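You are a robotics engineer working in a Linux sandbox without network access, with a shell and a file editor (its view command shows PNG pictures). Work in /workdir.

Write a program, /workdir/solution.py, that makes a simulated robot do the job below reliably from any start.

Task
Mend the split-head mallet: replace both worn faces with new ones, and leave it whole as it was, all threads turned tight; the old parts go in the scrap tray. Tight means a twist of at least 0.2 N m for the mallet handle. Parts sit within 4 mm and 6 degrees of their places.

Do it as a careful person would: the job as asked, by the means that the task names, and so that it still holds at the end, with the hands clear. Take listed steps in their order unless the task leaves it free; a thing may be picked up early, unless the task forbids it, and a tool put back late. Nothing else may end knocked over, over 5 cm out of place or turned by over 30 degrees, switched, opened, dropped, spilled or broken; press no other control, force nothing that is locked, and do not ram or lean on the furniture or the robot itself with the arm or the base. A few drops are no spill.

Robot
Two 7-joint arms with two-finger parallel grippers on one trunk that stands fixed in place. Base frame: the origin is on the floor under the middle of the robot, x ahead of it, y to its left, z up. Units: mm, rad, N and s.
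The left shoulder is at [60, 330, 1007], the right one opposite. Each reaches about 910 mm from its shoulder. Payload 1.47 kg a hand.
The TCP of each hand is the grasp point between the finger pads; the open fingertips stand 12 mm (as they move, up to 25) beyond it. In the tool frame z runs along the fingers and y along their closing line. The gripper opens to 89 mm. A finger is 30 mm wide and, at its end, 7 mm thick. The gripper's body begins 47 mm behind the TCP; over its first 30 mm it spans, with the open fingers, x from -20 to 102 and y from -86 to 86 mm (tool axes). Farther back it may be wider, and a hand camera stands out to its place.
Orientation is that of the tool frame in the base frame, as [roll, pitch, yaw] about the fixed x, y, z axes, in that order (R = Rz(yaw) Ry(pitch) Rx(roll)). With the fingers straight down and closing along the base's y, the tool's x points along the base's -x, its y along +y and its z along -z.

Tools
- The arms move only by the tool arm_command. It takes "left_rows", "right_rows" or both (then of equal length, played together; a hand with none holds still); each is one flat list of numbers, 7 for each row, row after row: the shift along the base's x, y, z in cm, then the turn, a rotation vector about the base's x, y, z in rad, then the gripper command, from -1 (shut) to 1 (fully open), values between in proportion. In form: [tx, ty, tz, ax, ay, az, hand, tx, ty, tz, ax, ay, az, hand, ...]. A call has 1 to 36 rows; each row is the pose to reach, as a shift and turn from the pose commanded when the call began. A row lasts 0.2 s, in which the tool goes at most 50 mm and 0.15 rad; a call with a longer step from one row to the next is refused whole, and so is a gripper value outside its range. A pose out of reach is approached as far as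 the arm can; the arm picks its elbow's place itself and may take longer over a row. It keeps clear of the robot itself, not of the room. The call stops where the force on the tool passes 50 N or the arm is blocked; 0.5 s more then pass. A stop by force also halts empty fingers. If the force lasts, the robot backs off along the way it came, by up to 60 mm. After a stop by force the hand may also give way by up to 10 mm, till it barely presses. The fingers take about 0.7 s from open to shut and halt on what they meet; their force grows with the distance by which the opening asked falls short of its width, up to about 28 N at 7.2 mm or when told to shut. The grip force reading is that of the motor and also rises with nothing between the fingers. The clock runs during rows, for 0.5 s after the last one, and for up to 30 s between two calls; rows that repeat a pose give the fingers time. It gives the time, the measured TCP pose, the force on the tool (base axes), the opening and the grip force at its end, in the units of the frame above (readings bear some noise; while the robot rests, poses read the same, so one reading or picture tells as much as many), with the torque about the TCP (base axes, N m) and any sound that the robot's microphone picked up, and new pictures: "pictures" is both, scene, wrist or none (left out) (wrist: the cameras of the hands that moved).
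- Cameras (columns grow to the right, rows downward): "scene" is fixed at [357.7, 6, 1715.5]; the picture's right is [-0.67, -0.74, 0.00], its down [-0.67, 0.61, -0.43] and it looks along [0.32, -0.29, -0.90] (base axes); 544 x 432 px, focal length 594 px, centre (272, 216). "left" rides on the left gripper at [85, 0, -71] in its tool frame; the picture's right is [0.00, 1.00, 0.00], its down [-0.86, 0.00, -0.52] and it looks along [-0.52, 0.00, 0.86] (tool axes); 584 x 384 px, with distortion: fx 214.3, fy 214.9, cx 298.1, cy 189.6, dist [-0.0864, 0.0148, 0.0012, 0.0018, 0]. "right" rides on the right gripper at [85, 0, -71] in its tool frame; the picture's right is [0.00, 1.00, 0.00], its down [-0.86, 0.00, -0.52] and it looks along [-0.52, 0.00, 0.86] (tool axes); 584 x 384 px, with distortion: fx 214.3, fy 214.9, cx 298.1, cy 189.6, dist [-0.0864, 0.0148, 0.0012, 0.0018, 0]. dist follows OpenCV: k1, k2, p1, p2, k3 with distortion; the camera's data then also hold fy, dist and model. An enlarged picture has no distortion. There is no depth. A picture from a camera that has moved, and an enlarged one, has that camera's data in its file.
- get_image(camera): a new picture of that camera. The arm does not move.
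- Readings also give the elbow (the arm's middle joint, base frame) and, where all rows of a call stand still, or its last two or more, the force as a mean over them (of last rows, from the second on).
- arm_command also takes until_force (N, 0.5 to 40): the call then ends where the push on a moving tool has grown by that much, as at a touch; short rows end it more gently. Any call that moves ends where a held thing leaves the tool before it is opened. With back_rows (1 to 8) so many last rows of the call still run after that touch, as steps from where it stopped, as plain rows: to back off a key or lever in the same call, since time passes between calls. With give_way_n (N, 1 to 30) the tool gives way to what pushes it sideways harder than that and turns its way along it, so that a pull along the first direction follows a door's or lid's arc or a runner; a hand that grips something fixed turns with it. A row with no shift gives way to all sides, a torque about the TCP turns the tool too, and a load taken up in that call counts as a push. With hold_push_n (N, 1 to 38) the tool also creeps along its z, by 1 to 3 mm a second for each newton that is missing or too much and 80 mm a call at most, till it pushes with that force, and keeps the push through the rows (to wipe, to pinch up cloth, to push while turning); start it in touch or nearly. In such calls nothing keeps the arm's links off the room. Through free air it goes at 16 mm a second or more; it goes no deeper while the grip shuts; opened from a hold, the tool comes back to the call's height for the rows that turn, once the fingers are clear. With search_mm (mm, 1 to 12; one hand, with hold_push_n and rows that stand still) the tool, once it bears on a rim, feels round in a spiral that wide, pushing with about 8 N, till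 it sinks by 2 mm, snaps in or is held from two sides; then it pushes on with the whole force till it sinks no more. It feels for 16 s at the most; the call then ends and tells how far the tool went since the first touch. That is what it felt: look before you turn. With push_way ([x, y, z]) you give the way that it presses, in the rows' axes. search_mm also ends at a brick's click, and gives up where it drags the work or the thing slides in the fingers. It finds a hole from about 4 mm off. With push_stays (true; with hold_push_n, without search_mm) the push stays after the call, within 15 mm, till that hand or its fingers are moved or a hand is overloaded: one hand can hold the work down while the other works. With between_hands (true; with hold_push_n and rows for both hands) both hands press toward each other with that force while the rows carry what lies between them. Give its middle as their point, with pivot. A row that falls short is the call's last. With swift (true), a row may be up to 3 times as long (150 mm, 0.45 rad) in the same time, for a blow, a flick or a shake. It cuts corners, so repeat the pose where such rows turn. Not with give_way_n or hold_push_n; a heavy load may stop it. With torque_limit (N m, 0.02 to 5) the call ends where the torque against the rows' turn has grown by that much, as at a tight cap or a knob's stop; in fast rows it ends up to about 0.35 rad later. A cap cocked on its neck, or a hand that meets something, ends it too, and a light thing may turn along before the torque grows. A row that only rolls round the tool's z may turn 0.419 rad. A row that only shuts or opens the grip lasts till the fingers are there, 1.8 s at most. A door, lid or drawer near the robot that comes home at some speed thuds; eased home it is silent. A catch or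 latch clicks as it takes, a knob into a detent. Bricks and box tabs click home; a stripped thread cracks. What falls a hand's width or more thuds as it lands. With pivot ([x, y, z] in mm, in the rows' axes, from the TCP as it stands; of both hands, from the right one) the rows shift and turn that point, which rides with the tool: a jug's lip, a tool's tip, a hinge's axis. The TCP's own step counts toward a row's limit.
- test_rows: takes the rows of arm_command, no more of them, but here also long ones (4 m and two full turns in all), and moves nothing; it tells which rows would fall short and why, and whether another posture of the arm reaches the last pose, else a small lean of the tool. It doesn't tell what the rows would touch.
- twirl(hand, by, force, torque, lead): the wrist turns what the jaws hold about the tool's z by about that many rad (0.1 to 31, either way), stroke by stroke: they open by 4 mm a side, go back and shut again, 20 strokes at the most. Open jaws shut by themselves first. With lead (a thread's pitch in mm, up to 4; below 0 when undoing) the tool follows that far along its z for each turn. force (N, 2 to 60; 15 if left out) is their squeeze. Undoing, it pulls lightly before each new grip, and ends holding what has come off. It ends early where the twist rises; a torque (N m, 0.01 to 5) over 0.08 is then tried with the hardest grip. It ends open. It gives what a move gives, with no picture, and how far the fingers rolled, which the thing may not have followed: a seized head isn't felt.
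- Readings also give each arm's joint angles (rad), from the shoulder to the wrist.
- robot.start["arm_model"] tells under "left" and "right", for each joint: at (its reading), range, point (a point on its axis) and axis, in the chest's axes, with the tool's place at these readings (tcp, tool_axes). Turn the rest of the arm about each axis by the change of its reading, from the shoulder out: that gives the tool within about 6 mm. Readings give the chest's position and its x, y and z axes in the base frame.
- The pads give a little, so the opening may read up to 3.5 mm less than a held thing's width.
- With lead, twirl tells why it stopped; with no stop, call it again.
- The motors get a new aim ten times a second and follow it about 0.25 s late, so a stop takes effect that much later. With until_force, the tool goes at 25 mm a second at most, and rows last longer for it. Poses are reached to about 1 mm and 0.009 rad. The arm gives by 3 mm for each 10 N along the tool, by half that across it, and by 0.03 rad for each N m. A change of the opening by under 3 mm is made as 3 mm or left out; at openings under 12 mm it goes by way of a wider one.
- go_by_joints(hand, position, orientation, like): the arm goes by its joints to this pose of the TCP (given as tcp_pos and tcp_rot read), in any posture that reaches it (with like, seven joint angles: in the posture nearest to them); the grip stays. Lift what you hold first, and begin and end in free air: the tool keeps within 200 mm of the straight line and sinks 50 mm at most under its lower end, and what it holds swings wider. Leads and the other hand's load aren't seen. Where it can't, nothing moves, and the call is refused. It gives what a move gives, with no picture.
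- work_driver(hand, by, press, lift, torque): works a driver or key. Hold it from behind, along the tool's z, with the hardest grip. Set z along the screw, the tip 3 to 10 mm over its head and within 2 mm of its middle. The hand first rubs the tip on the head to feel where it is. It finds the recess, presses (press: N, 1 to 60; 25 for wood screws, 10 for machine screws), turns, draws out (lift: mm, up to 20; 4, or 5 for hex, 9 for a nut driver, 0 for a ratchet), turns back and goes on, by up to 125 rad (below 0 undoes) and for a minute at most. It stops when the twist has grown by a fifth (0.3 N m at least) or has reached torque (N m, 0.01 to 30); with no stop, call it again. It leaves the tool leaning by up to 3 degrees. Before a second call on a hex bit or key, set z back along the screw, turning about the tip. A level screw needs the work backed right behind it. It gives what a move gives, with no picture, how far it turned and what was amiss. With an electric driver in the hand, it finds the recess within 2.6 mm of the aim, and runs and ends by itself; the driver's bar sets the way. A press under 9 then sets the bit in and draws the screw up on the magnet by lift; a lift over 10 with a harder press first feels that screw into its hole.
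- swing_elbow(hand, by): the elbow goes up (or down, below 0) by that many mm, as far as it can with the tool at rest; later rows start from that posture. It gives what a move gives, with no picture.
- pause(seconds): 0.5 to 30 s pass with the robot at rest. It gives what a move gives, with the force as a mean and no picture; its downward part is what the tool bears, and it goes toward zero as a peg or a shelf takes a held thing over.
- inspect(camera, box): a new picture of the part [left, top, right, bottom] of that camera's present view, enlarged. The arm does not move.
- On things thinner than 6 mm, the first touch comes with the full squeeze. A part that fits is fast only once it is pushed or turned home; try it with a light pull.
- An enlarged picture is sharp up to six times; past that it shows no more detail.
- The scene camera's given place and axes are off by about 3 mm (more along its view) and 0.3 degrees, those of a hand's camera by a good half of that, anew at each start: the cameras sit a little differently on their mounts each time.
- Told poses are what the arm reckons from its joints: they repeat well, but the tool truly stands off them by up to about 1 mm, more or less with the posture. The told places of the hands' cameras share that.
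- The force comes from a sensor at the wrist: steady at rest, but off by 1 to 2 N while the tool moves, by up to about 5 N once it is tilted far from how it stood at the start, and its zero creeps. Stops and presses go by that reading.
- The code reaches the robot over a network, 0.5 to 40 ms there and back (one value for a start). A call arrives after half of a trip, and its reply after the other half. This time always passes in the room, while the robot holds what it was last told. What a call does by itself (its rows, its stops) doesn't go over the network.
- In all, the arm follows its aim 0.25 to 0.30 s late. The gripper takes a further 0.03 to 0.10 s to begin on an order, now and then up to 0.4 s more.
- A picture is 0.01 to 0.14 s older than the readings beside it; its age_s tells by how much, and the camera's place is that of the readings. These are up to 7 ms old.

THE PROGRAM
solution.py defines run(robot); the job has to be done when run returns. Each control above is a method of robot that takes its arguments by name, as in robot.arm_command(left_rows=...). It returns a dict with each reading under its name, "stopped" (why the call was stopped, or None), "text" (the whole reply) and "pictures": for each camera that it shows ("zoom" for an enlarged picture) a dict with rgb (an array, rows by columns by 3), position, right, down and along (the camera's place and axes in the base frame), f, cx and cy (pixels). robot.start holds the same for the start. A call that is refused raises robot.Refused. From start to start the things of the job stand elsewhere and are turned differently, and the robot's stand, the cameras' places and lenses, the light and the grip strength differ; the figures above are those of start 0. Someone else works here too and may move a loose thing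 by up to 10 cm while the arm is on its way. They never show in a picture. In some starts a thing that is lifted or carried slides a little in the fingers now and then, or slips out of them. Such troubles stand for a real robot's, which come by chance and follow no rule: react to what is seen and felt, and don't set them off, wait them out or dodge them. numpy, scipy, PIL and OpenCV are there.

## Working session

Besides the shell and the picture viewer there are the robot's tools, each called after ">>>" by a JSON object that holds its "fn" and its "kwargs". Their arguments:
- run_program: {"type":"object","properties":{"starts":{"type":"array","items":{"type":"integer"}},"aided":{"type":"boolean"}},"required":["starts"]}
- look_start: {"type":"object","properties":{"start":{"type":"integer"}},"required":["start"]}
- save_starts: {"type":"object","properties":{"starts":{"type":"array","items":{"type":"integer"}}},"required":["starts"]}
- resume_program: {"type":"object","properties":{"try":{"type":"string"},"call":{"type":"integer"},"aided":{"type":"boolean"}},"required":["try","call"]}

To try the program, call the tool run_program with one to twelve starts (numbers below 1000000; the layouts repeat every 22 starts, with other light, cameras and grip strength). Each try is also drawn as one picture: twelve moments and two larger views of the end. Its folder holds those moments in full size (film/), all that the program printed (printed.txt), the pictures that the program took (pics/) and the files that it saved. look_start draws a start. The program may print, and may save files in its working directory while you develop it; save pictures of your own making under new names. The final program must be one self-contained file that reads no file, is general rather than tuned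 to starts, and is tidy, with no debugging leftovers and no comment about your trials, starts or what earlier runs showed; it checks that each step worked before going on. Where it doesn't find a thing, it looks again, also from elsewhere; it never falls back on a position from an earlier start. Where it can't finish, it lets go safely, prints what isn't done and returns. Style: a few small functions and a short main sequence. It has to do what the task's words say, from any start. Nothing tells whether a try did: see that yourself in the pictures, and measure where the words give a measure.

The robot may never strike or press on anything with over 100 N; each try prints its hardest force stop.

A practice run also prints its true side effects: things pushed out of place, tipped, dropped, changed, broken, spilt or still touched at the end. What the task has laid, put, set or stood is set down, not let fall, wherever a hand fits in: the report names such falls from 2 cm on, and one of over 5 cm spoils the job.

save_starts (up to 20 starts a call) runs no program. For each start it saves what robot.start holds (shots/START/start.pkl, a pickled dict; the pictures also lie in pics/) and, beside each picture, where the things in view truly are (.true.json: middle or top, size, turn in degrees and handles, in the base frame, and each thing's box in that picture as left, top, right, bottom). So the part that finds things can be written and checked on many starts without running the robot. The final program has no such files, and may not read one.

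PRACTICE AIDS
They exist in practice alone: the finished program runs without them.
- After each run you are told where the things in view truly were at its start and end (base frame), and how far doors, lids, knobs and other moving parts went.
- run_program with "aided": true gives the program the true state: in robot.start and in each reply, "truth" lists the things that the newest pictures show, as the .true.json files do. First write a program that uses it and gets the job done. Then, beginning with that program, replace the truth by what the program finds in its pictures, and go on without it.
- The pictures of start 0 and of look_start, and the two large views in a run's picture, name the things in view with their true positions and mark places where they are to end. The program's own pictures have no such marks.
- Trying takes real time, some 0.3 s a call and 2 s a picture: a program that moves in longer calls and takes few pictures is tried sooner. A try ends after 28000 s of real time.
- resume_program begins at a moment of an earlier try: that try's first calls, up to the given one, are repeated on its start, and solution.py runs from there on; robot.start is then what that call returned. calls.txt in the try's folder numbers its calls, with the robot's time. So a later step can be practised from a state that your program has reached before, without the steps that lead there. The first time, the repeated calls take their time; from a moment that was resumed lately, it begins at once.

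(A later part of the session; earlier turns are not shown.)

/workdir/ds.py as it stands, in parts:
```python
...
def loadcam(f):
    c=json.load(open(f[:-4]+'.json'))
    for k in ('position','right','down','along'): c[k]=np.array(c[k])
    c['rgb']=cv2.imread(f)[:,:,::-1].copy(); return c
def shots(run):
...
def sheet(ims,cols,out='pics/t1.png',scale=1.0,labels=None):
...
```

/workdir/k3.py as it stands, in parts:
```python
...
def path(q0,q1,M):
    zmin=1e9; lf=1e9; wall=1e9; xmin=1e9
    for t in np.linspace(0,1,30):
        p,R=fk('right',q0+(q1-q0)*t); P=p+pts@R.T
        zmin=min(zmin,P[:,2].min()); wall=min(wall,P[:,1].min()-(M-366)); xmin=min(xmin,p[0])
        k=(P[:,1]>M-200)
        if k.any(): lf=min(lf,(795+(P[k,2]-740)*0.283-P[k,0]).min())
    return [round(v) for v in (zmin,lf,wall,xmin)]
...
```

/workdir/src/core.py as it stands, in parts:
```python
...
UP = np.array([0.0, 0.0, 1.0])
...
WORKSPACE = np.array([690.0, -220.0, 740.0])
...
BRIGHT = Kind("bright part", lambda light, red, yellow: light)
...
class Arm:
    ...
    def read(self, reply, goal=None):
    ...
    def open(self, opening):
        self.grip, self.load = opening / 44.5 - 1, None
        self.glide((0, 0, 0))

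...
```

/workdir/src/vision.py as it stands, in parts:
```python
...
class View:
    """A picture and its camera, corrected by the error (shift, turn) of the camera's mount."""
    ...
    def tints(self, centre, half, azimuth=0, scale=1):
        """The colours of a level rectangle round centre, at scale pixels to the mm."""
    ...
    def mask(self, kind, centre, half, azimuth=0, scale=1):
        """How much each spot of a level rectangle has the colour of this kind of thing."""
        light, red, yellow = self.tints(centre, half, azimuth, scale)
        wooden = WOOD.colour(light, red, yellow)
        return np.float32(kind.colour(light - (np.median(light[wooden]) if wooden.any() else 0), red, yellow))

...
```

```bash
cd /workdir && cat -n src/steps.py | sed -n 1,260p
```

```text
     1	
     2	
     3	def find_mallet(site):
     4	    """Find the mallet's head by its colour, and make sure of it by the holder's screws."""
     5	    for side in (0, 130, -130):
     6	        site.arm.by_joints(WORKSPACE + (-110, side - 30, 350), aim(0, 30), [0.1, 0, 0, 2, 0, 0.5, 0])
     7	        site.wood = np.zeros(3)
     8	        view = site.look()
     9	        site.wood = view.wood = np.median(view.tints(WORKSPACE, (110, 220)), axis=(1, 2))
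    10	        for middle, azimuth in view.patches(JAW, WORKSPACE + 48 * UP, 350):
    11	            site.assume(middle - 48 * UP, azimuth % 180 - 90)
    12	            site.sight(site.look(site.at(0, 0, 10), 80), search=11)
    13	            NOTE('mallet', site.origin, site.azimuth, len(site.sightings))
    14	            if len(site.sightings) > 1:
    15	                return
    16	    raise Failed("the mallet is not to be seen")
    17	
    18	
    19	def find(site, kind, guess):
    20	    """The loose jaw or the tray from right above: the view, its middle and its length's azimuth."""
    21	    def spots():
    22	        if guess is not None:
    23	            yield guess
    24	        for y in (60, -150, 150, 0):
    25	            yield from (middle for middle, _ in site.lookout(y).patches(kind, site.at(0, 0, 24), 420))
    26	
    27	    for spot in spots():
    28	        if np.linalg.norm(level(spot - site.origin)) > 30:
    29	            view = site.look_down(spot, 130)
    30	            for middle, azimuth in view.patches(kind, spot, 130):
    31	                if np.linalg.norm(middle - spot) < 25:
    32	                    return view, middle, azimuth
    33	    raise Failed(f"the {kind.name} is not to be seen")
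    34	
    35	
    36	def faces_in(site, view, kind, least):
    37	    """What looks like a face of this kind on the bench in a wide view."""
    38	    return [spot for spot in view.blobs(kind, site.at(0, 0, 26), (185, 350), least) if site.room(spot) > 8]
    39	
    40	
    41	def find_stud(site):
    42	    """The tip of the crown's stud; a crown that has rolled in the holder is set straight first."""
    43	    arm = site.arm
    44	    for _ in range(3):
    45	        view = site.look_down(site.at(0, 0, 25), 60)
    46	        drift = site.sight(view)
    47	        tip, score = view.outline(STUD, site.at(0, 0, STUD_TOP - 1), 5.8, 16)
    48	        off = level(tip - drift - site.origin)
    49	        NOTE('stud', off, score, 'drift', drift, 'M', site.origin, site.azimuth)
    50	        if score > 0.4 and np.linalg.norm(off) < 1.6:
    51	            return site.origin + off, view
    52	        for azimuth in (-90, 0):
    53	            site.travel(site.at(0, 0, 130), site.aim(azimuth))
    54	            arm.open(60)
    55	            arm.move(site.at(0, 0, BOSS_TOP + 2 + reach(12)), step=15)
    56	            arm.grasp(12, slack=89)
    57	            arm.open(40)
    58	            arm.move(site.at(0, 0, 130), step=15)
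    59	    raise Failed("the crown does not lie straight in the holder")
    60	
    61	
    62	def shows_metal(site, view, side):
    63	    """Whether the jaw or the bare crown shows where a face's inner half belongs."""
    64	    return view.share(JAW, site.at(0, 27 * side, 30), (8, 6), site.azimuth) > 0.6
    65	
    66	
    67	def pluck(site, point, pos, rot, opening, width, slack=4):
    68	    """Feel down to a grip and lift the part; give where this point of it is in the tool's axes."""
    69	    arm = site.arm
    70	    arm.open(opening)
    71	    site.travel(site.above(pos), rot)
    72	    arm.move(pos + 40 * UP, step=20)
    73	    if arm.touch(-40 * UP, 4, 2.5):
    74	        arm.move(arm.pos + 4 * UP)
    75	    held = (point - arm.pos) @ arm.rot
    76	    arm.grasp(width, slack)
    77	    arm.move(site.above(arm.goal), step=10)
    78	    return held
    79	
    80	
    81	def set_down(site, pos, rot, margin):
    82	    """Feel down with the held part till it rests at about this pose, and let go."""
    83	    arm = site.arm
    84	    site.travel(site.above(pos), rot)
    85	    arm.move(pos + margin * UP, step=15)
    86	    if not arm.touch(-(margin + 10) * UP, 3, 1.5):
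    87	        raise Failed("the part did not come to rest")
    88	    NOTE('down', arm.pos - pos)
    89	    arm.open(arm.opening + 10)
    90	    arm.move(site.above(arm.goal))
    91	
    92	
    93	def put_aside(site, azimuth=0, tilt=0):
    94	    """Set down what the hand holds on the freest part of the bench beside the holder."""
    95	    view = site.lookout(-130)
    96	    spots = [site.at(x, y, 0) for x in (-70, -110, -30) for y in (-160, -200, -120)]
    97	    spot = max(spots, key=lambda spot: view.share(WOOD, spot, (50, 50)))
    98	    set_down(site, spot + 30 * UP, site.aim(azimuth, tilt), 40)
    99	
   100	
   101	def unscrew_handle(site):
   102	    arm = site.arm
   103	    arm.move(site.at(-90, -90, 300), site.aim(-90))
   104	    arm.move(site.at(0, -70, HANDLE_GRIP))
   105	    site.sight(site.look(site.at(0, 0, 10), 70))
   106	    arm.move(site.at(0, 0, HANDLE_GRIP), step=15)
   107	    for azimuth in (-90, 0, 90, 180):
   108	        arm.swing(site.azimuth + azimuth)
   109	        site.sight(site.look(site.at(0, 0, 10), 70))
   110	    NOTE('M', site.origin, site.azimuth, site.error, len(site.sightings))
   111	    arm.move(site.at(0, 0, HANDLE_GRIP), site.aim(180))
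   112	    arm.open(40)
   113	    remaining = 2 * np.pi * (THREAD_START - BOSS_TOP) / PITCH + 1.5
   114	    for _ in range(6):
   115	        remaining -= arm.twirl(by=-max(remaining, 3), lead=-PITCH)
   116	        if remaining < 0.5 or arm.stopped:
   117	            down = arm.goal
   118	            arm.grasp(KNOB_WIDTH)
   119	            arm.glide(site.at(0, 0, HANDLE_GRIP + 25) - down, step=4)
   120	            arm.rest()
   121	            NOTE('off?', remaining, arm.force)
   122	            if arm.force[2] > -4.5:
   123	                return
   124	            arm.move(down, step=4)
   125	    raise Failed("the handle has not come off")
   126	
   127	
   128	def meeting(site):
   129	    """Where the right hand holds the handle's knob, and the left its shaft, as it changes hands."""
   130	    knob = site.at(-100, 20, HANDLE_GRIP + 22)
   131	    return knob, aim(50), knob - 120 * UP, aim(-40, 85)
   132	
   133	
   134	def hand_over(site, left):
   135	    right = site.arm
   136	    knob, knob_rot, shaft, shaft_rot = meeting(site)
   137	    right.move(knob, step=15)
   138	    right.swing(50)
   139	    right.move(knob, knob_rot)
   140	    left.open(60)
   141	    left.move(shaft - 90 * shaft_rot[:, 2], shaft_rot)
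   142	    left.move(shaft, step=15)
   143	    left.grasp(SHAFT_WIDTH)
   144	    right.open(45)
   145	    right.move(knob + 75 * UP)
   146	    left.move(site.at(-125, 440, 143), aim(-15, 75))
   147	
   148	
   149	def take_back(site, left):
   150	    right = site.arm
   151	    knob, knob_rot, shaft, shaft_rot = meeting(site)
   152	    site.travel(knob + 75 * UP, knob_rot)
   153	    right.open(75)
   154	    left.move(shaft, shaft_rot)
   155	    right.move(knob, step=15)
   156	    right.grasp(KNOB_WIDTH)
   157	    left.open(60)
   158	    left.move(shaft - 100 * shaft_rot[:, 2])
   159	    left.move(vec(520, 250, 1000), aim(-30, 75))
   160	
   161	
   162	def shift_jaw(site, view, middle, azimuth, upright):
   163	    """Move a toppled or hemmed-in jaw to a free place; held by its ends, it is rolled boss up on the way."""
   164	    across = view.mask(JAW, middle, (38, 18), azimuth).mean(axis=1)
   165	    to_boss = azimuth + (90 if across[:12].mean() > across[-12:].mean() else -90)
   166	    ways = ((0, 89, JAW_LENGTH, -80, 0 if upright else 60), (180, 89, JAW_LENGTH, -80, 0),
   167	            (90, 60, JAW_WIDTH, 0, 0), (-90, 60, JAW_WIDTH, 0, 0))
   168	    grips = [(site.above(middle, 29), aim(to_boss + angle), *rest) for angle, *rest in ways]
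   169	    *grip, width, azimuth, tilt = max(grips, key=lambda grip: min(site.grip_room(*grip[:3]), 0))
   170	    NOTE('roll', to_boss, across[:12].mean(), across[-12:].mean(), upright, width, tilt, [round(site.grip_room(*grip[:3])) for grip in grips])
   171	    pluck(site, middle, *grip, width, 12)
   172	    put_aside(site, azimuth, tilt)
   173	
   174	
   175	def boss_grip(boss, azimuth):
   176	    return boss + (reach(BOSS_WIDTH) - 11) * UP, aim((azimuth + 135) % 180 - 135), 39
   177	
   178	
   179	def take_loose_jaw(site):
   180	    """Lift the jaw from the bench by its boss; give the boss in the tool's axes."""
   181	    for _ in range(5):
   182	        view, middle, azimuth = find(site, JAW, site.at(PARK, 0, 24))
   183	        close = site.look(middle, 45)
   184	        boss, score = close.outline(HOLE, site.above(middle, BOSS_TOP - AXIS), 7, 10)
   185	        upright = score + close.outline(BRIGHT, boss, BOSS_WIDTH / 2, 2)[1] > 1.05
   186	        NOTE('jaw', site.local(middle), azimuth, site.local(boss), score, upright)
   187	        if upright and site.grip_room(*boss_grip(boss, azimuth)) > 0:
   188	            return pluck(site, boss, *boss_grip(boss, azimuth), BOSS_WIDTH)
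   189	        shift_jaw(site, view, middle, azimuth, upright)
   190	    raise Failed("the jaw does not lie boss up")
   191	
   192	
   193	def park_jaw(site):
   194	    """Take the jaw from the stud, or from where it has fallen, and set it down in front of the holder."""
   195	    stud, view = find_stud(site)
   196	    if shows_metal(site, view, 1) and shows_metal(site, view, -1):
   197	        pluck(site, stud, *boss_grip(stud + BOSS_TOP * UP, site.azimuth + 90), BOSS_WIDTH)
   198	    else:
   199	        take_loose_jaw(site)
   200	    set_down(site, site.at(PARK, 0, 47), site.aim(-90), 15)
   201	    site.parked = True
   202	
   203	
   204	def take_from_crown(site, side):
   205	    out = heading(site.azimuth + 90 * side)
   206	    end = site.at(0, side * FACE_END, AXIS)
   207	    return pluck(site, end - FACE_LENGTH / 2 * out, *end_grip(end, out, UP, 90, past=7), 52, 42, 12)
   208	
   209	
   210	def take_from_bench(site, middle, axis, others):
   211	    """Grip a face round its middle from above, whether it stands (axis is None) or lies."""
   212	    leans = np.eye(3), turn((0, 1, 0), -20), turn((1, 0, 0), -25), turn((-0.7, -0.7, 0), 30)
   213	    azimuths = np.arange(0, 360, 30) if axis is None else axis + np.arange(0, 360, 90)
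   214	    grips = [(middle + (reach(FACE_WIDTH) - 7) * lean @ UP, lean @ aim(azimuth), opening)
   215	             for lean in leans for opening in (60, 50) for azimuth in azimuths]
   216	    grip = max(grips, key=lambda grip: min(site.grip_room(*grip, others), 5))
   217	    NOTE('room', site.grip_room(*grip, others), azimuth_of(grip[1][:, 0]), grip[1][:, 2])
   218	    return pluck(site, middle, *grip, 42, 12)
   219	
   220	
   221	def take_worn_face(site):
   222	    """Take a worn face out of the crown, or else from where it has fallen."""
   223	    _, view = find_stud(site)
   224	    for side in (1, -1):
   225	        if not shows_metal(site, view, side) and view.share(SEATED, site.at(0, 36 * side, 52), (12, 12)) < 0.5:
   226	            return take_from_crown(site, side)
   227	    for y, least in ((0, 0.53), (150, 0.53), (-150, 0.53), (0, 0.37)):
   228	        view = site.lookout(y)
   229	        spots = [spot for spot in faces_in(site, view, WORN, 0.35) if view.share(TRAY, spot, (45, 45)) < 0.3]
   230	        fits = (site.look_down(spot, 50).face(WORN, site.above(spot, 19)) for spot in spots[:4])
   231	        for middle, score, axis in fits:
   232	            NOTE('worn?', site.local(middle), score, axis)
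   233	            if score > least:
   234	                return take_from_bench(site, middle, axis, faces_in(site, view, NEW, 0.55))
   235	    raise Failed("a worn face is not to be seen")
   236	
   237	
   238	def scrap_faces(site):
   239	    """Lay worn faces in the tray till it holds two."""
   240	    for _ in range(4):
   241	        view, site.tray, azimuth = find(site, TRAY, site.tray)
   242	        NOTE('in tray', 1 - view.share(TRAY, site.tray, (54, 39), azimuth))
   243	        if view.share(TRAY, site.tray, (54, 39), azimuth) < 0.76:
   244	            return
   245	        held = take_worn_face(site)
   246	        azimuth = (azimuth + 30) % 180 - 30
   247	        spots = [site.tray + x * heading(azimuth) for x in (-34, 14)]
   248	        first, second = (view.share(TRAY, spot, (16, 36), azimuth) for spot in spots)
   249	        rot = turn(np.cross(heading(azimuth_of(site.tray - SHOULDER)), UP), 15) @ aim(azimuth)
   250	        set_down(site, spots[int(second > first + 0.15)] - rot @ held, rot, 22)
   251	    raise Failed("the worn faces are not both in the tray")
   252	
   253	
   254	def take_standing(site, top, others):
   255	    """Take a standing face by its upper end with the tilted hand; tell whether there was room for it."""
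   256	    arm, straight = site.arm, azimuth_of(top - SHOULDER)
   257	
   258	    def room(slew):
   259	        pos, rot = end_grip(top, UP, -heading(straight + slew), 65)
   260	        return site.room(hull(pos, rot, 48), others)
```

```bash
cd /workdir && cat -n src/steps.py | sed -n 260,490p; cat src/dev.py src/drop.py src/x4.py src/x5.py
```

```text
   260	        return site.room(hull(pos, rot, 48), others)
   261	
   262	    slew = max([*range(-30, -7, 2), *range(6, 37, 2)], key=lambda slew: min(room(slew), 15) - abs(slew - 12) / 10)
   263	    NOTE('approach', site.wall, site.edge, site.foot, slew, room(slew))
   264	    if room(slew) < 1:
   265	        return False
   266	    side = -heading(straight + slew)
   267	    pos, rot = end_grip(top, UP, side, 65)
   268	    drawn_back = pos + 170 * UP - max(top[0] - 620, 0) * heading(straight)
   269	    posture = WRIST_OVER if slew > 0 else WRIST_UNDER
   270	    arm.open(48)
   271	    arm.by_joints(drawn_back, rot, posture)
   272	    arm.by_joints(pos + 130 * UP + 10 * side, rot, posture)
   273	    for height in (45, 0):
   274	        top, score = site.look(top, 40).outline(BRIGHT, top, 18.5, 12)
   275	        NOTE('face', top, score)
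   276	        if score < 0.5:
   277	            raise Failed("the new face is no longer where it was")
   278	        pos, rot = end_grip(top, UP, side, 65)
   279	        arm.move(pos + height * UP, step=20 if height else 10)
   280	    arm.grasp(FACE_WIDTH, 2)
   281	    arm.move(pos + 100 * UP, step=15)
   282	    arm.move(drawn_back)
   283	    return True
   284	
   285	
   286	def take_new_face(site, done):
   287	    """Take the nearest new face by an end and give the grip's slant; one that is hemmed in is moved first."""
   288	    for y in (-150, -150, 0, -190, 150, -150, -150):
   289	        faces = [spot for spot in faces_in(site, site.lookout(y), NEW, 0.55)
   290	                 if all(np.linalg.norm(spot - site.at(0, 45 * side, 26)) > 28 for side in done)]
   291	        if not faces:
   292	            continue
   293	        spot, *others = sorted(faces, key=lambda face: face[0])
   294	        top, score = site.look(spot, 45).outline(BRIGHT, site.above(spot, FACE_LENGTH), 18.5, 16)
   295	        NOTE('new', site.local(spot), site.local(top), score, len(others))
   296	        if score > 0.55 and take_standing(site, top, others):
   297	            ready(site)
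   298	            return 65
   299	        middle, score, axis = site.look_down(spot, 50).face(BRIGHT, site.above(spot, 19))
   300	        NOTE('lying?', site.local(middle), score, axis)
   301	        if axis is not None:
   302	            for out in (heading(axis), -heading(axis)):
   303	                grip = *end_grip(middle + FACE_LENGTH / 2 * out, out, UP, 90, past=7), 50
   304	                if site.grip_room(*grip, others) > 0:
   305	                    pluck(site, middle, *grip, FACE_WIDTH, 2)
   306	                    return 90
   307	        take_from_bench(site, middle, axis, others)
   308	        put_aside(site)
   309	    raise Failed("a new face is not to be had")
   310	
   311	
   312	def seat_face(site, side, slant):
   313	    """Slide the held face against the end of its pocket, then lower it in."""
   314	    arm = site.arm
   315	    out = heading(site.azimuth + 90 * side)
   316	    pos, rot = end_grip(site.at(0, side * FACE_END, AXIS), out, site.aim(0, 12) @ -UP, slant, 7 if slant == 90 else 4)
   317	    site.travel(pos + 7 * out + 90 * UP, rot)
   318	    arm.move(pos + 7 * out + 10 * UP, step=20)
   319	    arm.touch(-13 * out, 1.0, 0.5)
   320	    for force in (2, 4):
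   321	        arm.move(arm.pos + 0.5 * out)
   322	        arm.touch((pos[2] - 6 - arm.pos[2]) * UP, force, 1)
   323	        if arm.pos[2] < pos[2] + 4:
   324	            break
   325	    NOTE('seat', arm.pos - pos)
   326	    arm.open(48)
   327	    arm.move(arm.goal + 10 * out + 90 * UP, step=15)
   328	    arm.move(site.at(-40, 0, 160), site.aim(90 * side))
   329	
   330	
   331	def seated(site, view, side):
   332	    middle, score, axis = view.face(BRIGHT, site.at(0, 37 * side, AXIS))
   333	    x, y, _ = site.local(middle)
   334	    NOTE('seated?', side, x, y, score, axis)
   335	    return score > 0.6 and np.hypot(x, y - 37 * side) < 3.5 and abs((axis or 0) - site.azimuth - 90) < 9
   336	
   337	
   338	def renew_faces(site):
   339	    """Seat new faces till both pockets hold one; a face that lies askew is taken out again."""
   340	    for _ in range(8):
   341	        _, view = find_stud(site)
   342	        done = [side for side in (1, -1) if seated(site, view, side)]
   343	        if len(done) == 2:
   344	            return
   345	        side = -1 if done == [1] else 1
   346	        if shows_metal(site, view, side):
   347	            seat_face(site, side, take_new_face(site, done))
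   348	        else:
   349	            take_from_crown(site, side)
   350	            put_aside(site)
   351	    raise Failed("the new faces are not both seated")
   352	
   353	
   354	def hops():
   355	    """Places to try round a target, nearest first."""
   356	    return [vec(0, 0, 0)] * 2 + [0.6 * np.sqrt(k) * heading(137.5 * k) for k in range(2, 26)]
   357	
   358	
   359	def fit_jaw(site):
   360	    """Feel the jaw down over the stud, and see that both faces have stayed in place under it."""
   361	    arm = site.arm
   362	    stud, _ = find_stud(site)
   363	    site.parked = False
   364	    seat = stud + BOSS_TOP * UP - site.aim(-90) @ (take_loose_jaw(site) * (1, 0, 1))
   365	    arm.move(seat + 58 * UP, site.aim(-90))
   366	    for hop in hops():
   367	        arm.move(seat + hop + 51 * UP, step=10)
   368	        arm.touch(-58 * UP, 3, 2)
   369	        NOTE('jaw down', arm.pos - seat)
   370	        if arm.pos[2] < seat[2] + 9:
   371	            break
   372	        arm.move(level(arm.goal) + (seat[2] + 51) * UP, step=10)
   373	    else:
   374	        raise Failed("the jaw does not go over the stud")
   375	    arm.open(45)
   376	    arm.move(seat + 58 * UP, step=15)
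   377	    stud, view = find_stud(site)
   378	    for side in (1, -1):
   379	        inside, beyond = (view.share(NEW, site.at(0, y * side, 50), (10, 3), site.azimuth) for y in (45, 60))
   380	        NOTE('ends', shows_metal(site, view, side), inside, beyond)
   381	        if not shows_metal(site, view, side) or inside < 0.4 or beyond > 0.5:
   382	            raise Failed("the jaw does not lie on both faces")
   383	    return stud
   384	
   385	
   386	def ready(site):
   387	    """Bring the arm into its usual posture above the bench."""
   388	    try:
   389	        site.arm.by_joints(site.at(-95, -130, 200), aim(0, 10), WRIST_DOWN)
   390	    except Failed:
   391	        site.arm.by_joints(site.at(-40, -130, 330), aim(0, 35), WRIST_DOWN)
   392	
   393	
   394	def renew_head(site):
   395	    """Open the head, change its faces and close it; after a mishap, go on from how things then lie."""
   396	    for tries_left in range(6, -1, -1):
   397	        try:
   398	            if not site.parked:
   399	                park_jaw(site)
   400	            scrap_faces(site)
   401	            renew_faces(site)
   402	            return fit_jaw(site)
   403	        except Failed as trouble:
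   404	            NOTE('RETRY', trouble)
   405	            site.arm.glide(max(0, site.origin[2] + 170 - site.arm.pos[2]) * UP, step=20)
   406	            ready(site)
   407	            if site.arm.load:
   408	                put_aside(site)
   409	            if not tries_left:
   410	                raise
   411	
   412	
   413	def screw_handle(site, stud):
   414	    arm = site.arm
   415	    arm.swing(150)
   416	    arm.move(site.at(-72, 0, 205), aim(150))
   417	    if not arm.touch(-45 * UP, 3, 2):
   418	        raise Failed("the handle's end did not reach the bench")
   419	    length = arm.pos[2] - site.origin[2]
   420	    clear = (length + STUD_TOP + 4) * UP
   421	    NOTE('length', length)
   422	    arm.move(site.at(-72, 0, 0) + clear)
   423	
   424	    def ferrule():
   425	        guess = arm.pos - (length - FERRULE) * UP
   426	        view = site.look(guess - 25 * UP, 34)
   427	        drift = site.sight(view)
   428	        middle, score = view.outline(BRASS, guess, 12, 14, facing=arm.rot[:, 0])
   429	        NOTE('ferrule', middle - arm.pos, score, drift, 'to stud', middle - drift - stud)
   430	        return middle, drift
   431	
   432	    hang = ferrule()[0] - arm.pos
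   433	    arm.move(rot=Rotation.align_vectors([-UP], [hang])[0].as_matrix() @ arm.rot)
   434	    arm.move(stud + clear, step=15)
   435	    for hop in hops():
   436	        middle, drift = ferrule()
   437	        arm.move(level(arm.pos + stud + drift + hop - middle) + (site.origin[2] * UP + clear))
   438	        arm.touch(-14 * UP, 3, 1.5)
   439	        nut = arm.pos[2] - site.origin[2] - length
   440	        NOTE('nut at', nut)
   441	        if nut < (STUD_TOP + THREAD_START) / 2:
   442	            break
   443	        ferrule()
   444	        arm.move(level(arm.goal) + site.origin[2] * UP + clear)
   445	    else:
   446	        raise Failed("the handle does not go onto the stud")
   447	    for _ in range(3):
   448	        before = arm.pos[2]
   449	        arm.glide(-1.3 * UP, -4.6 * UP)
   450	        arm.touch(-3 * UP, 3, 1)
   451	        NOTE('sunk', before - arm.pos[2])
   452	        if arm.pos[2] < before - 0.5:
   453	            break
   454	        arm.glide(1.5 * UP, 4.6 * UP)
   455	        arm.touch(-5 * UP, 3, 1)
   456	    arm.open(36)
   457	    arm.move(level(stud) + arm.goal[2] * UP, aim(azimuth_of(arm.rot[:, 0])))
   458	    for _ in range(3):
   459	        rolled = arm.twirl(by=31, lead=PITCH, torque=0.4)
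   460	        NOTE('tight', rolled, arm.pos[2] - site.origin[2] - length, arm.stopped)
   461	        if arm.stopped:
   462	            break
   463	    if "torque" not in arm.stopped:
   464	        raise Failed("the handle is not tight")
   465	    arm.open(89)
   466	    arm.move(site.at(0, 0, HANDLE_GRIP), aim(azimuth_of(arm.rot[:, 0])))
   467	    arm.swing(0)
   468	    arm.move(site.at(-120, 0, 250), step=20)
   469	
   470	
   471	def run(robot):
   472	    right, left = Arm(robot, "right"), Arm(robot, "left")
   473	    site = Site(right)
   474	    try:
   475	        left.by_joints(vec(520, 250, 1000), aim(-30, 75), [0.3, 0.4, 0, 1.9, 0, -0.5, 0])
   476	        find_mallet(site)
   477	        unscrew_handle(site)
   478	        hand_over(site, left)
   479	        site.survey()
   480	        stud = renew_head(site)
   481	        take_back(site, left)
   482	        screw_handle(site, stud)
   483	        NOTE(site.look() and 'END')
   484	    except Failed as trouble:
   485	        print("FAILED", trouble)
   486	        NOTE("FAILED", trouble)
   487	        for camera in ("right", "left", "scene"):
   488	            robot.get_image(camera=camera)


import json as _json, traceback as _tb
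class Spy:
    def __init__(s, robot):
        s.r, s.start, s.Refused, s.n = robot, robot.start, robot.Refused, 0
        if not (s.start.get('pictures') or {}).get('right'): s.start = dict(s.start, pictures=robot.get_image(camera='right')['pictures'])
        s.f = open('log.txt', 'w'); s.j = open('calls.jsonl', 'w'); s.seen = {}; s.truth = robot.start.get('truth', [])
    def note(s, *a): print('#', *a, file=s.f, flush=True)
    def __getattr__(s, name):
        def call(**kw):
            r = getattr(s.r, name)(**kw); s.n += 1
            st = [f for f in _tb.extract_stack()[:-1] if f.name not in ('<module>',)][-9:]
            names = [f.name for f in st]
            if 'run' in names: names = names[names.index('run') + 1:]
            h = kw.get('hand') or kw.get('camera') or ('left' if 'left_rows' in kw else 'right')
            if h == 'scene': h = 'right'
            rec = {k: v for k, v in r.items() if k not in ('pictures', 'text')}; rec.update(n=s.n, call=name, by=names, hand=h)
            s.j.write(_json.dumps(rec, default=lambda o: np.asarray(o).tolist()) + '\n'); s.j.flush()
            if name in ('get_image', 'inspect'):
                s.truth = r.get('truth', [])
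                T = [f"{t['name'].replace('mallet ', '')}{[round(v) for v in t.get('centre', t.get('top'))]}/{t['yaw']:.0f}/{t.get('tilt')}" for t in s.truth
                     if t['name'] not in ('scrap tray',) and s.seen.get((t['name'], str(t.get('centre', t.get('top'))), t.get('tilt'))) is None]
                for t in s.truth: s.seen[(t['name'], str(t.get('centre', t.get('top'))), t.get('tilt'))] = 1
                print(s.n, name, h[0], '>'.join(names[-3:]), *T, file=s.f, flush=True)
            else:
                R = Rotation.from_euler('xyz', r[h + '_tcp_rot']).as_matrix()
                print(s.n, f"{r['time_s']:.0f}s", h[0], '>'.join(n for n in names if n != 'glide'), r[h + '_tcp_pos'], f"az{azimuth_of(R[:, 0]):.0f}", 'F', r[h + '_wrist_force'], 'o', r[h + '_opening'],
                      'q', np.round(r[h + '_joint angles'], 1).tolist(), (r['stopped'] or '')[-60:], file=s.f, flush=True)
            return r
        return call
_run = run
np.set_printoptions(precision=2, suppress=True, linewidth=200)
def NOTE(*a): SPY.note(*[round(float(v), 2) if isinstance(v, (float, np.floating)) else v for v in a])
def run(robot):
    global SPY
    SPY = Spy(robot)
    try: _run(SPY)
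    except Exception:
        SPY.note(_tb.format_exc()); print(_tb.format_exc()[-400:])


import random as _random
DROP = {}          # name of a function on the stack at the grasp -> chance
_rnd = _random.Random(); _state = dict(t=None, n=0)
_glide, _grasp, _by_joints = Arm.glide, Arm.grasp, Arm.by_joints
def _g(self, *a, **k):
    _state['t'] = None
    _grasp(self, *a, **k)
    names = [f.name for f in _tb.extract_stack()]
    if self.hand == 'right' and 'find_stud' not in names and 'shift_jaw' not in names and _state['n'] < DROP.get('most', 99) and _rnd.random() < max([0] + [p for n, p in DROP.items() if n in names]):
        _state['t'] = _rnd.uniform(DROP.get('lo', 0.7), DROP.get('hi', 3.8)); _state['n'] += 1
def _gl(self, shift, spin=(0, 0, 0), step=35.0, **options):
    if _state['t'] is None or not self.load or self.hand != 'right' or options: return _glide(self, shift, spin, step, **options)
    shift, spin = vec(*shift), vec(*spin)
    count = int(min(36, 1 + max(np.linalg.norm(shift) / step, np.linalg.norm(spin) / 0.13)))
    if _state['t'] > 0.2 * count + 0.5:
        _state['t'] -= 0.2 * count + 0.5; return _glide(self, shift, spin, step)
    m = min(int(_state['t'] / 0.2), count - 1); _state['t'] = None; g = min((self.opening + 14) / 44.5 - 1, 1)
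    rows = [float(v) for i, k in enumerate(np.arange(1, count + 1) / count) for v in (*(k * shift / 10), *(k * spin), -1 if i < m else g)]
    NOTE('DROP', m, count, self.goal + shift * m / count)
    self.robot.arm_command(right_rows=rows[:7 * (m + 2)]); self.robot.pause(seconds=0.5)
    self.read(self.robot.arm_command(right_rows=[0, 0, 0, 0, 0, 0, -1]))
def _bj(self, *a):
    if _state['t'] is not None and self.load and self.hand == 'right': _state['t'] = 0; _gl(self, (0, 0, 0))
    return _by_joints(self, *a)
Arm.grasp, Arm.glide, Arm.by_joints = _g, _gl, _bj

DROP.update(park_jaw=0.6, fit_jaw=0.4, lo=1.6, hi=2.6)
scrap_faces = renew_faces = lambda site: None
_rh = renew_head
def renew_head(site):
    try: _rh(site)
    except Failed as e: NOTE('ROUND', e)
    _rh(site)

DROP.update(take_from_crown=0.5, take_standing=0.6, most=3)
_rh = renew_head
def renew_head(site):
    _rh(site); raise Failed('all done')
```

```bash
cd /workdir && grep -h "# ends" runs/028_start116/log.txt | head -20; echo; for r in runs/02[4-8]*; do echo -n "$r: "; grep -h "# ends" $r/log.txt | head -4 | tr '\n' ' ' | sed 's/# ends//g'; echo; done | grep True | head -40; cat ds.py | head -50
```

```text
# ends True 1.0 0.0
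# ends True 0.0 0.0
# ends True 1.0 0.0
# ends True 0.0 0.0

runs/024_start88:  True 1.0 0.0  True 1.0 0.69  True 0.99 0.0  True 1.0 0.76 
runs/024_start89:  True 1.0 0.0  True 1.0 0.48  True 1.0 0.0  True 1.0 0.6 
runs/024_start90:  True 1.0 0.0  True 1.0 0.84  True 1.0 0.03  True 1.0 0.78 
runs/024_start96:  True 1.0 0.15  True 1.0 0.46  True 1.0 0.21  True 1.0 0.37 
runs/025_start94:  True 0.0 0.0 
runs/025_start99:  True 0.0 0.0 
runs/026_start103:  True 0.0 0.0  True 0.0 0.0  True 0.0 0.0 
runs/026_start106:  True 0.0 0.0  True 0.0 0.0 
runs/026_start107:  True 0.0 0.0  True 0.0 0.0 
runs/026_start108:  True 0.0 0.0 
runs/028_start116:  True 1.0 0.0  True 0.0 0.0  True 1.0 0.0  True 0.0 0.0 
runs/028_start117:  True 1.0 0.0  True 1.0 0.0 
runs/028_start119:  True 1.0 0.0  True 1.0 0.0 
runs/028_start121:  True 1.0 0.0  True 1.0 0.0 
runs/028_start122:  True 1.0 0.0  True 1.0 0.0 
runs/028_start123:  True 1.0 0.0  True 1.0 0.0 
import json, glob, numpy as np, cv2, os
from scipy.spatial.transform import Rotation
def loadcam(f):
    c=json.load(open(f[:-4]+'.json'))
    for k in ('position','right','down','along'): c[k]=np.array(c[k])
    c['rgb']=cv2.imread(f)[:,:,::-1].copy(); return c
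def shots(run):
    fs=sorted((f for f in glob.glob(f'runs/{run}/pics/*.png') if not os.path.basename(f).startswith('000')),key=lambda f:int(os.path.basename(f).split('_')[0]))
    out=[]; last={}
    if not glob.glob(f'runs/{run}/pics/000*'): fs=fs[1:]
    for l in open(f'runs/{run}/calls.jsonl'):
        r=json.loads(l)
        if r['call'] in ('get_image','inspect'):
            if len(out)>=len(fs): break
            h=r['hand']
            out.append(dict(n=r['n'],by='>'.join(r['by']),file=fs[len(out)],truth=r.get('truth',[]),hand=h,run=run,pos=np.array(last[h+'_tcp_pos']),rot=Rotation.from_euler('xyz',last[h+'_tcp_rot']).as_matrix(),opening=last[h+'_opening'],last=last))
        else: last=r
    return out
def shot(run,n): return [s for s in shots(run) if s['n']==n][0]
def sheet(ims,cols,out='pics/t1.png',scale=1.0,labels=None):
    ims=[np.ascontiguousarray(i) for i in ims]
    ims=[cv2.resize(i,None,fx=scale,fy=scale,interpolation=cv2.INTER_AREA if scale<1 else cv2.INTER_CUBIC) for i in ims]
    h=max(i.shape[0] for i in ims); w=max(i.shape[1] for i in ims); rows=(len(ims)+cols-1)//cols
    o=np.zeros((rows*h,cols*w,3),np.uint8)
    for k,i in enumerate(ims):
        if i.ndim==2: i=np.dstack([i]*3)
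        i=np.ascontiguousarray(i.astype(np.uint8))
        if labels: cv2.putText(i,str(labels[k]),(3,13),0,0.42,(255,255,0),1)
        o[k//cols*h:k//cols*h+i.shape[0],k%cols*w:k%cols*w+i.shape[1]]=i
    cv2.imwrite(out,o[:,:,::-1])
def view(runs,ns,cols=None,scale=0.75,out='pics/t1.png',gamma=1.0):
    L=[(r,n) for r in runs for n in ns]
    sheet([(255*(loadcam(shot(r,n)['file'])['rgb']/255.)**gamma).astype(np.uint8) for r,n in L],cols or len(ns),out,scale,[f'{r} {n}' for r,n in L])
R12=[f'012_start{s}' for s in (6,9,20,3)]
```

```bash
cd /workdir && grep -B3 "# ends" runs/028_start116/log.txt | cut -c1-260 | head -24; python - <<'E'
from ds import *
import re
L=[]
for run in ['028_start116','028_start117','028_start119']:
    S=[s for s in shots(run) if s['by'].endswith('fit_jaw>find_stud>look_down>look') or ('fit_jaw' in s['by'] and 'find_stud' in s['by'])]
    print(run,[s['n'] for s in S])
    L+= [(run,s) for s in S if True][1::2][:2]
sheet([loadcam(s['file'])['rgb'] for r,s in L],2,scale=0.9,labels=[f"{r} {s['n']}" for r,s in L])
E
```

```text
351 626s r run>renew_head>renew_head>fit_jaw>find_stud>look_down>look>rest [643.0, -149.5, 882.7] az17 F [0.2, 0.0, -0.8] o 44.5 q [0.1, 0.4, 0.2, 1.9, -0.1, 0.6, 0.1] 
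352 inspect r find_stud>look_down>look new face[704, -165, 776]/0/90 jaw[704, -130, 793]/-90/0 handle[588, 307, 932]/-16/11
# stud [-0.6  -0.07  0.  ] 0.94 drift [ 0.07 -0.27  0.  ] M [ 704.41 -130.13  738.69] 0.22
# ends True 1.0 0.0
# ends True 0.0 0.0
--
401 703s r run>renew_head>renew_head>fit_jaw>find_stud>look_down>look>rest [643.2, -149.6, 882.9] az17 F [0.2, 0.1, -0.3] o 44.5 q [0.2, 0.4, 0.2, 1.9, -0.1, 0.6, 0.1] 
402 inspect r find_stud>look_down>look handle[589, 307, 930]/-16/11
# stud [-0.51 -0.2   0.  ] 0.94 drift [ 0.03 -0.05  0.  ] M [ 704.4  -130.13  738.71] 0.23
# ends True 1.0 0.0
# ends True 0.0 0.0
028_start116 [330, 352, 380, 402]
028_start117 [235, 257]
028_start119 [268, 290]
```

View /workdir/pics/t1.png

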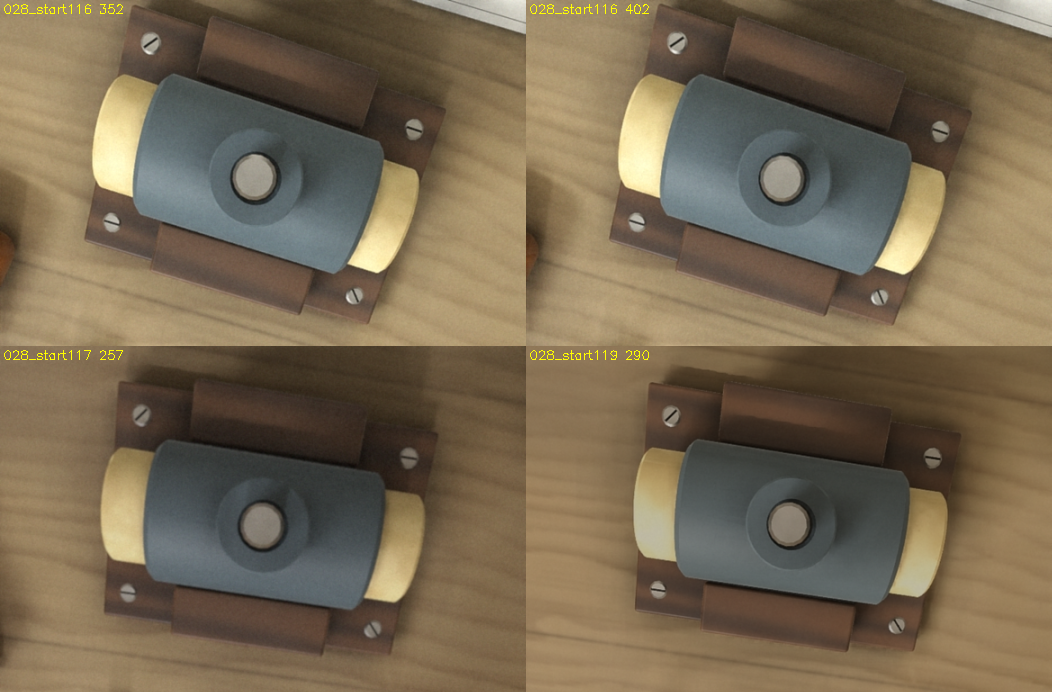

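```bash
cd /workdir && cat vt.py | head -30; cat > e1.py <<'E'
from vt import *
import re
for run in sorted(os.path.basename(r) for r in glob.glob('runs/02[4-8]*')):
    lines=open(f'runs/{run}/log.txt').read().split('\n')
    S={s['n']:s for s in shots(run)}
    first=[s for s in S.values() if 'find_mallet' in s['by']]
    if not first: continue
    wood=np.median(View(loadcam(first[0]['file'])).tints(WORKSPACE,(110,220)),axis=(1,2))
    k=0
    for i,l in enumerate(lines):
        if l.startswith('# ends') and lines[i-1].startswith('# stud') and k<2:
            k+=1
            n=int(lines[i-2].split()[0]); m=re.search(r'M \[(.*)\] (\S+)',lines[i-1]); M=np.array(m.group(1).split(),float); az=float(m.group(2))
            v=View(loadcam(S[n]['file']),wood=wood)
            p=v.mask(BRIGHT,M+50*UP,(60,70),az)[:,50:71].mean(axis=1)
            print(run,n,*[f"{p[70+s*y-3:70+s*y+4].mean():.2f}"+(' |' if y==60 else '') for s in (1,-1) for y in (28,45,60)])
E
python e1.py
```

```text
exec(open('src/core.py').read()); exec(open('src/vision.py').read())
from ds import *
np.set_printoptions(precision=2,suppress=True,linewidth=200)
def T(s,n): return [t for t in s['truth'] if t['name']==n]
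def cen(t): return np.array(t.get('centre',t.get('top')),float)
def wood_of(run): return np.median(View(loadcam(shots(run)[0]['file'])).tints(WORKSPACE,(110,220)),axis=(1,2))
def V(s,err=np.zeros(6)): return View(loadcam(s['file']),err,wood_of(s['run']))
def M_of(run): M=cen(T(shots(run)[0],'mallet jaw')[0]); M[2]=740; return M
024_start88 196 -0.08 0.44 0.09 | -0.19 0.31 -0.04 |
024_start88 244 -0.08 0.44 0.09 | -0.18 0.32 -0.04 |
024_start89 196 -0.09 0.43 0.02 | -0.27 0.30 -0.02 |
024_start89 245 -0.08 0.43 0.02 | -0.27 0.31 -0.03 |
024_start90 195 -0.01 0.56 -0.49 | -0.20 0.33 0.06 |
024_start90 241 -0.01 0.56 -0.49 | -0.19 0.36 0.05 |
024_start96 197 -0.09 0.44 0.02 | -0.18 0.30 -0.05 |
024_start96 245 -0.09 0.44 0.03 | -0.18 0.29 -0.07 |
025_start94 82 -0.08 -0.19 0.07 | -0.20 -0.34 -0.02 |
025_start99 81 -0.10 -0.19 0.01 | -0.20 -0.30 -0.04 |
026_start103 83 -0.06 -0.14 0.02 | -0.22 -0.36 -0.01 |
026_start103 146 -0.07 -0.14 0.02 | -0.24 -0.38 -0.01 |
026_start106 94 -0.00 -0.42 0.04 | -0.11 -0.26 -0.01 |
026_start106 356 -0.01 -0.40 0.04 | -0.09 -0.21 -0.01 |
026_start107 81 -0.06 -0.11 0.04 | -0.13 -0.23 0.05 |
026_start107 142 -0.05 -0.11 0.03 | -0.13 -0.23 0.05 |
026_start108 498 0.05 -0.03 0.12 | -0.10 -0.28 0.00 |
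028_start116 352 -0.10 0.45 0.04 | -0.23 0.31 0.01 |
028_start116 402 -0.11 0.45 0.03 | -0.23 0.32 0.01 |
028_start117 257 -0.07 0.46 0.06 | -0.19 0.37 -0.08 |
028_start119 290 -0.09 0.40 -0.01 | -0.28 0.34 -0.02 |
028_start121 255 -0.12 0.38 -0.01 | -0.29 0.35 0.06 |
028_start122 247 -0.08 0.49 0.01 | -0.22 0.31 -0.00 |
028_start123 268 -0.09 0.45 -0.14 | -0.14 0.40 0.07 |
```

```bash
cd /workdir && grep -n "worn?\|# room\|RETRY\|DROP" runs/028_start118/log.txt | cut -c1-200 | head -14; n=$(grep -n "# room" runs/028_start118/log.txt | head -1 | cut -d: -f1); sed -n "$((n-2)),$((n+14))p" runs/028_start118/log.txt | sed 's/run>renew_head>renew_head>//' | cut -c1-230
```

```text
81:# DROP 4 5 [642.82  25.96 879.73]
85:# RETRY the right hand has lost its part
101:# DROP 5 9 [ 705.49 -185.71  841.1 ]
105:# RETRY the right hand has lost its part
122:# worn? [ -43.4  -355.44   19.  ] 0.59 90
123:# room -13.54 90.0 [ 0.   -0.42 -0.91]
134:# RETRY the right hand has not gripped its part
151:# worn? [ -43.69 -355.35   19.  ] 0.59 90
152:# room -13.45 90.0 [ 0.   -0.42 -0.91]
163:# RETRY the right hand has not gripped its part
180:# worn? [ -43.47 -346.75   19.  ] 0.5 0
184:# worn? [ -44.69 -340.38   19.  ] 0.36 None
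188:# worn? [-58.55  55.81  19.  ] 0.2 85
195:# worn? [ -25.28 -355.54   19.  ] 0.29 None
106 inspect r <genexpr>>look_down>look
# worn? [ -43.4  -355.44   19.  ] 0.59 90
# room -13.54 90.0 [ 0.   -0.42 -0.91]
107 288s r renew_head>renew_head>scrap_faces>take_worn_face>take_from_bench>pluck>open>_gl [605.0, -330.8, 882.8] az-14 F [0.1, 0.1, 0.0] o 59.9 q [0.1, 0.2, -0.1, 2.1, -0.1, 0.6, 0.3] 
108 291s r renew_head>scrap_faces>take_worn_face>take_from_bench>pluck>travel>move>_gl [664.0, -477.5, 878.4] az90 F [-1.0, 2.7, 0.6] o 60.5 q [-0.1, 0.6, -0.0, 1.6, -0.5, 1.0, -1.4] 
109 292s r renew_head>renew_head>scrap_faces>take_worn_face>take_from_bench>pluck>move>_gl [663.9, -477.5, 813.5] az90 F [0.2, 4.4, 2.6] o 60.5 q [-0.1, 0.7, -0.0, 1.6, -0.5, 0.9, -1.3] 
110 294s r renew_head>renew_head>scrap_faces>take_worn_face>take_from_bench>pluck>touch>_gl [663.2, -477.7, 810.3] az90 F [0.8, 3.8, -0.1] o 60.5 q [-0.1, 0.7, -0.0, 1.6, -0.5, 0.9, -1.3] ose now lies on the row's line, as far alo
111 295s r renew_head>renew_head>scrap_faces>take_worn_face>take_from_bench>pluck>touch>_gl [663.5, -477.3, 808.4] az90 F [0.8, 3.8, 0.2] o 60.5 q [-0.1, 0.7, -0.0, 1.6, -0.5, 0.9, -1.3] ose now lies on the row's line, as far alon
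112 296s r renew_head>renew_head>scrap_faces>take_worn_face>take_from_bench>pluck>touch>_gl [663.9, -477.5, 805.4] az90 F [1.0, 3.5, -1.5] o 59.9 q [-0.1, 0.7, -0.0, 1.6, -0.5, 0.9, -1.3] ose now lies on the row's line, as far alo
113 297s r renew_head>renew_head>scrap_faces>take_worn_face>take_from_bench>pluck>touch>_gl [664.1, -477.4, 805.0] az90 F [1.0, 4.0, 0.7] o 60.5 q [-0.1, 0.7, -0.0, 1.6, -0.5, 0.9, -1.3] ose now lies on the row's line, as far alon
114 298s r renew_head>renew_head>scrap_faces>take_worn_face>take_from_bench>pluck>move>_gl [663.0, -477.3, 806.3] az90 F [0.6, 4.8, -2.5] o 59.9 q [-0.1, 0.7, -0.0, 1.6, -0.5, 0.9, -1.3] 
115 300s r renew_head>scrap_faces>take_worn_face>take_from_bench>pluck>_g>grasp>_gl [663.5, -475.9, 809.1] az90 F [-0.5, 6.4, 1.1] o 0.0 q [-0.1, 0.7, -0.0, 1.6, -0.5, 0.9, -1.3] 
116 302s r scrap_faces>take_worn_face>take_from_bench>pluck>_g>grasp>open>_gl [663.5, -475.5, 809.1] az90 F [1.1, 1.5, -0.4] o 11.5 q [-0.1, 0.7, -0.0, 1.6, -0.5, 0.9, -1.3] 
# RETRY the right hand has not gripped its part
117 303s r _gl [663.6, -475.8, 908.2] az90 F [0.6, 5.0, -3.4] o 12.0 q [-0.1, 0.5, -0.0, 1.5, -0.5, 1.1, -1.4] 
118 306s r ready>_bj>by_joints [610.5, -260.7, 939.4] az0 F [0.5, 0.3, -0.1] o 12.0 q [0.1, 0.2, -0.0, 1.9, -0.0, 0.8, 0.1] 
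119 309s r renew_head>renew_head>scrap_faces>find>look_down>travel>move>_gl [584.5, 29.7, 884.2] az34 F [0.3, -0.1, -0.1] o 12.0 q [0.4, 0.5, 0.2, 1.7, -0.1, 0.7, 0.1] 
```

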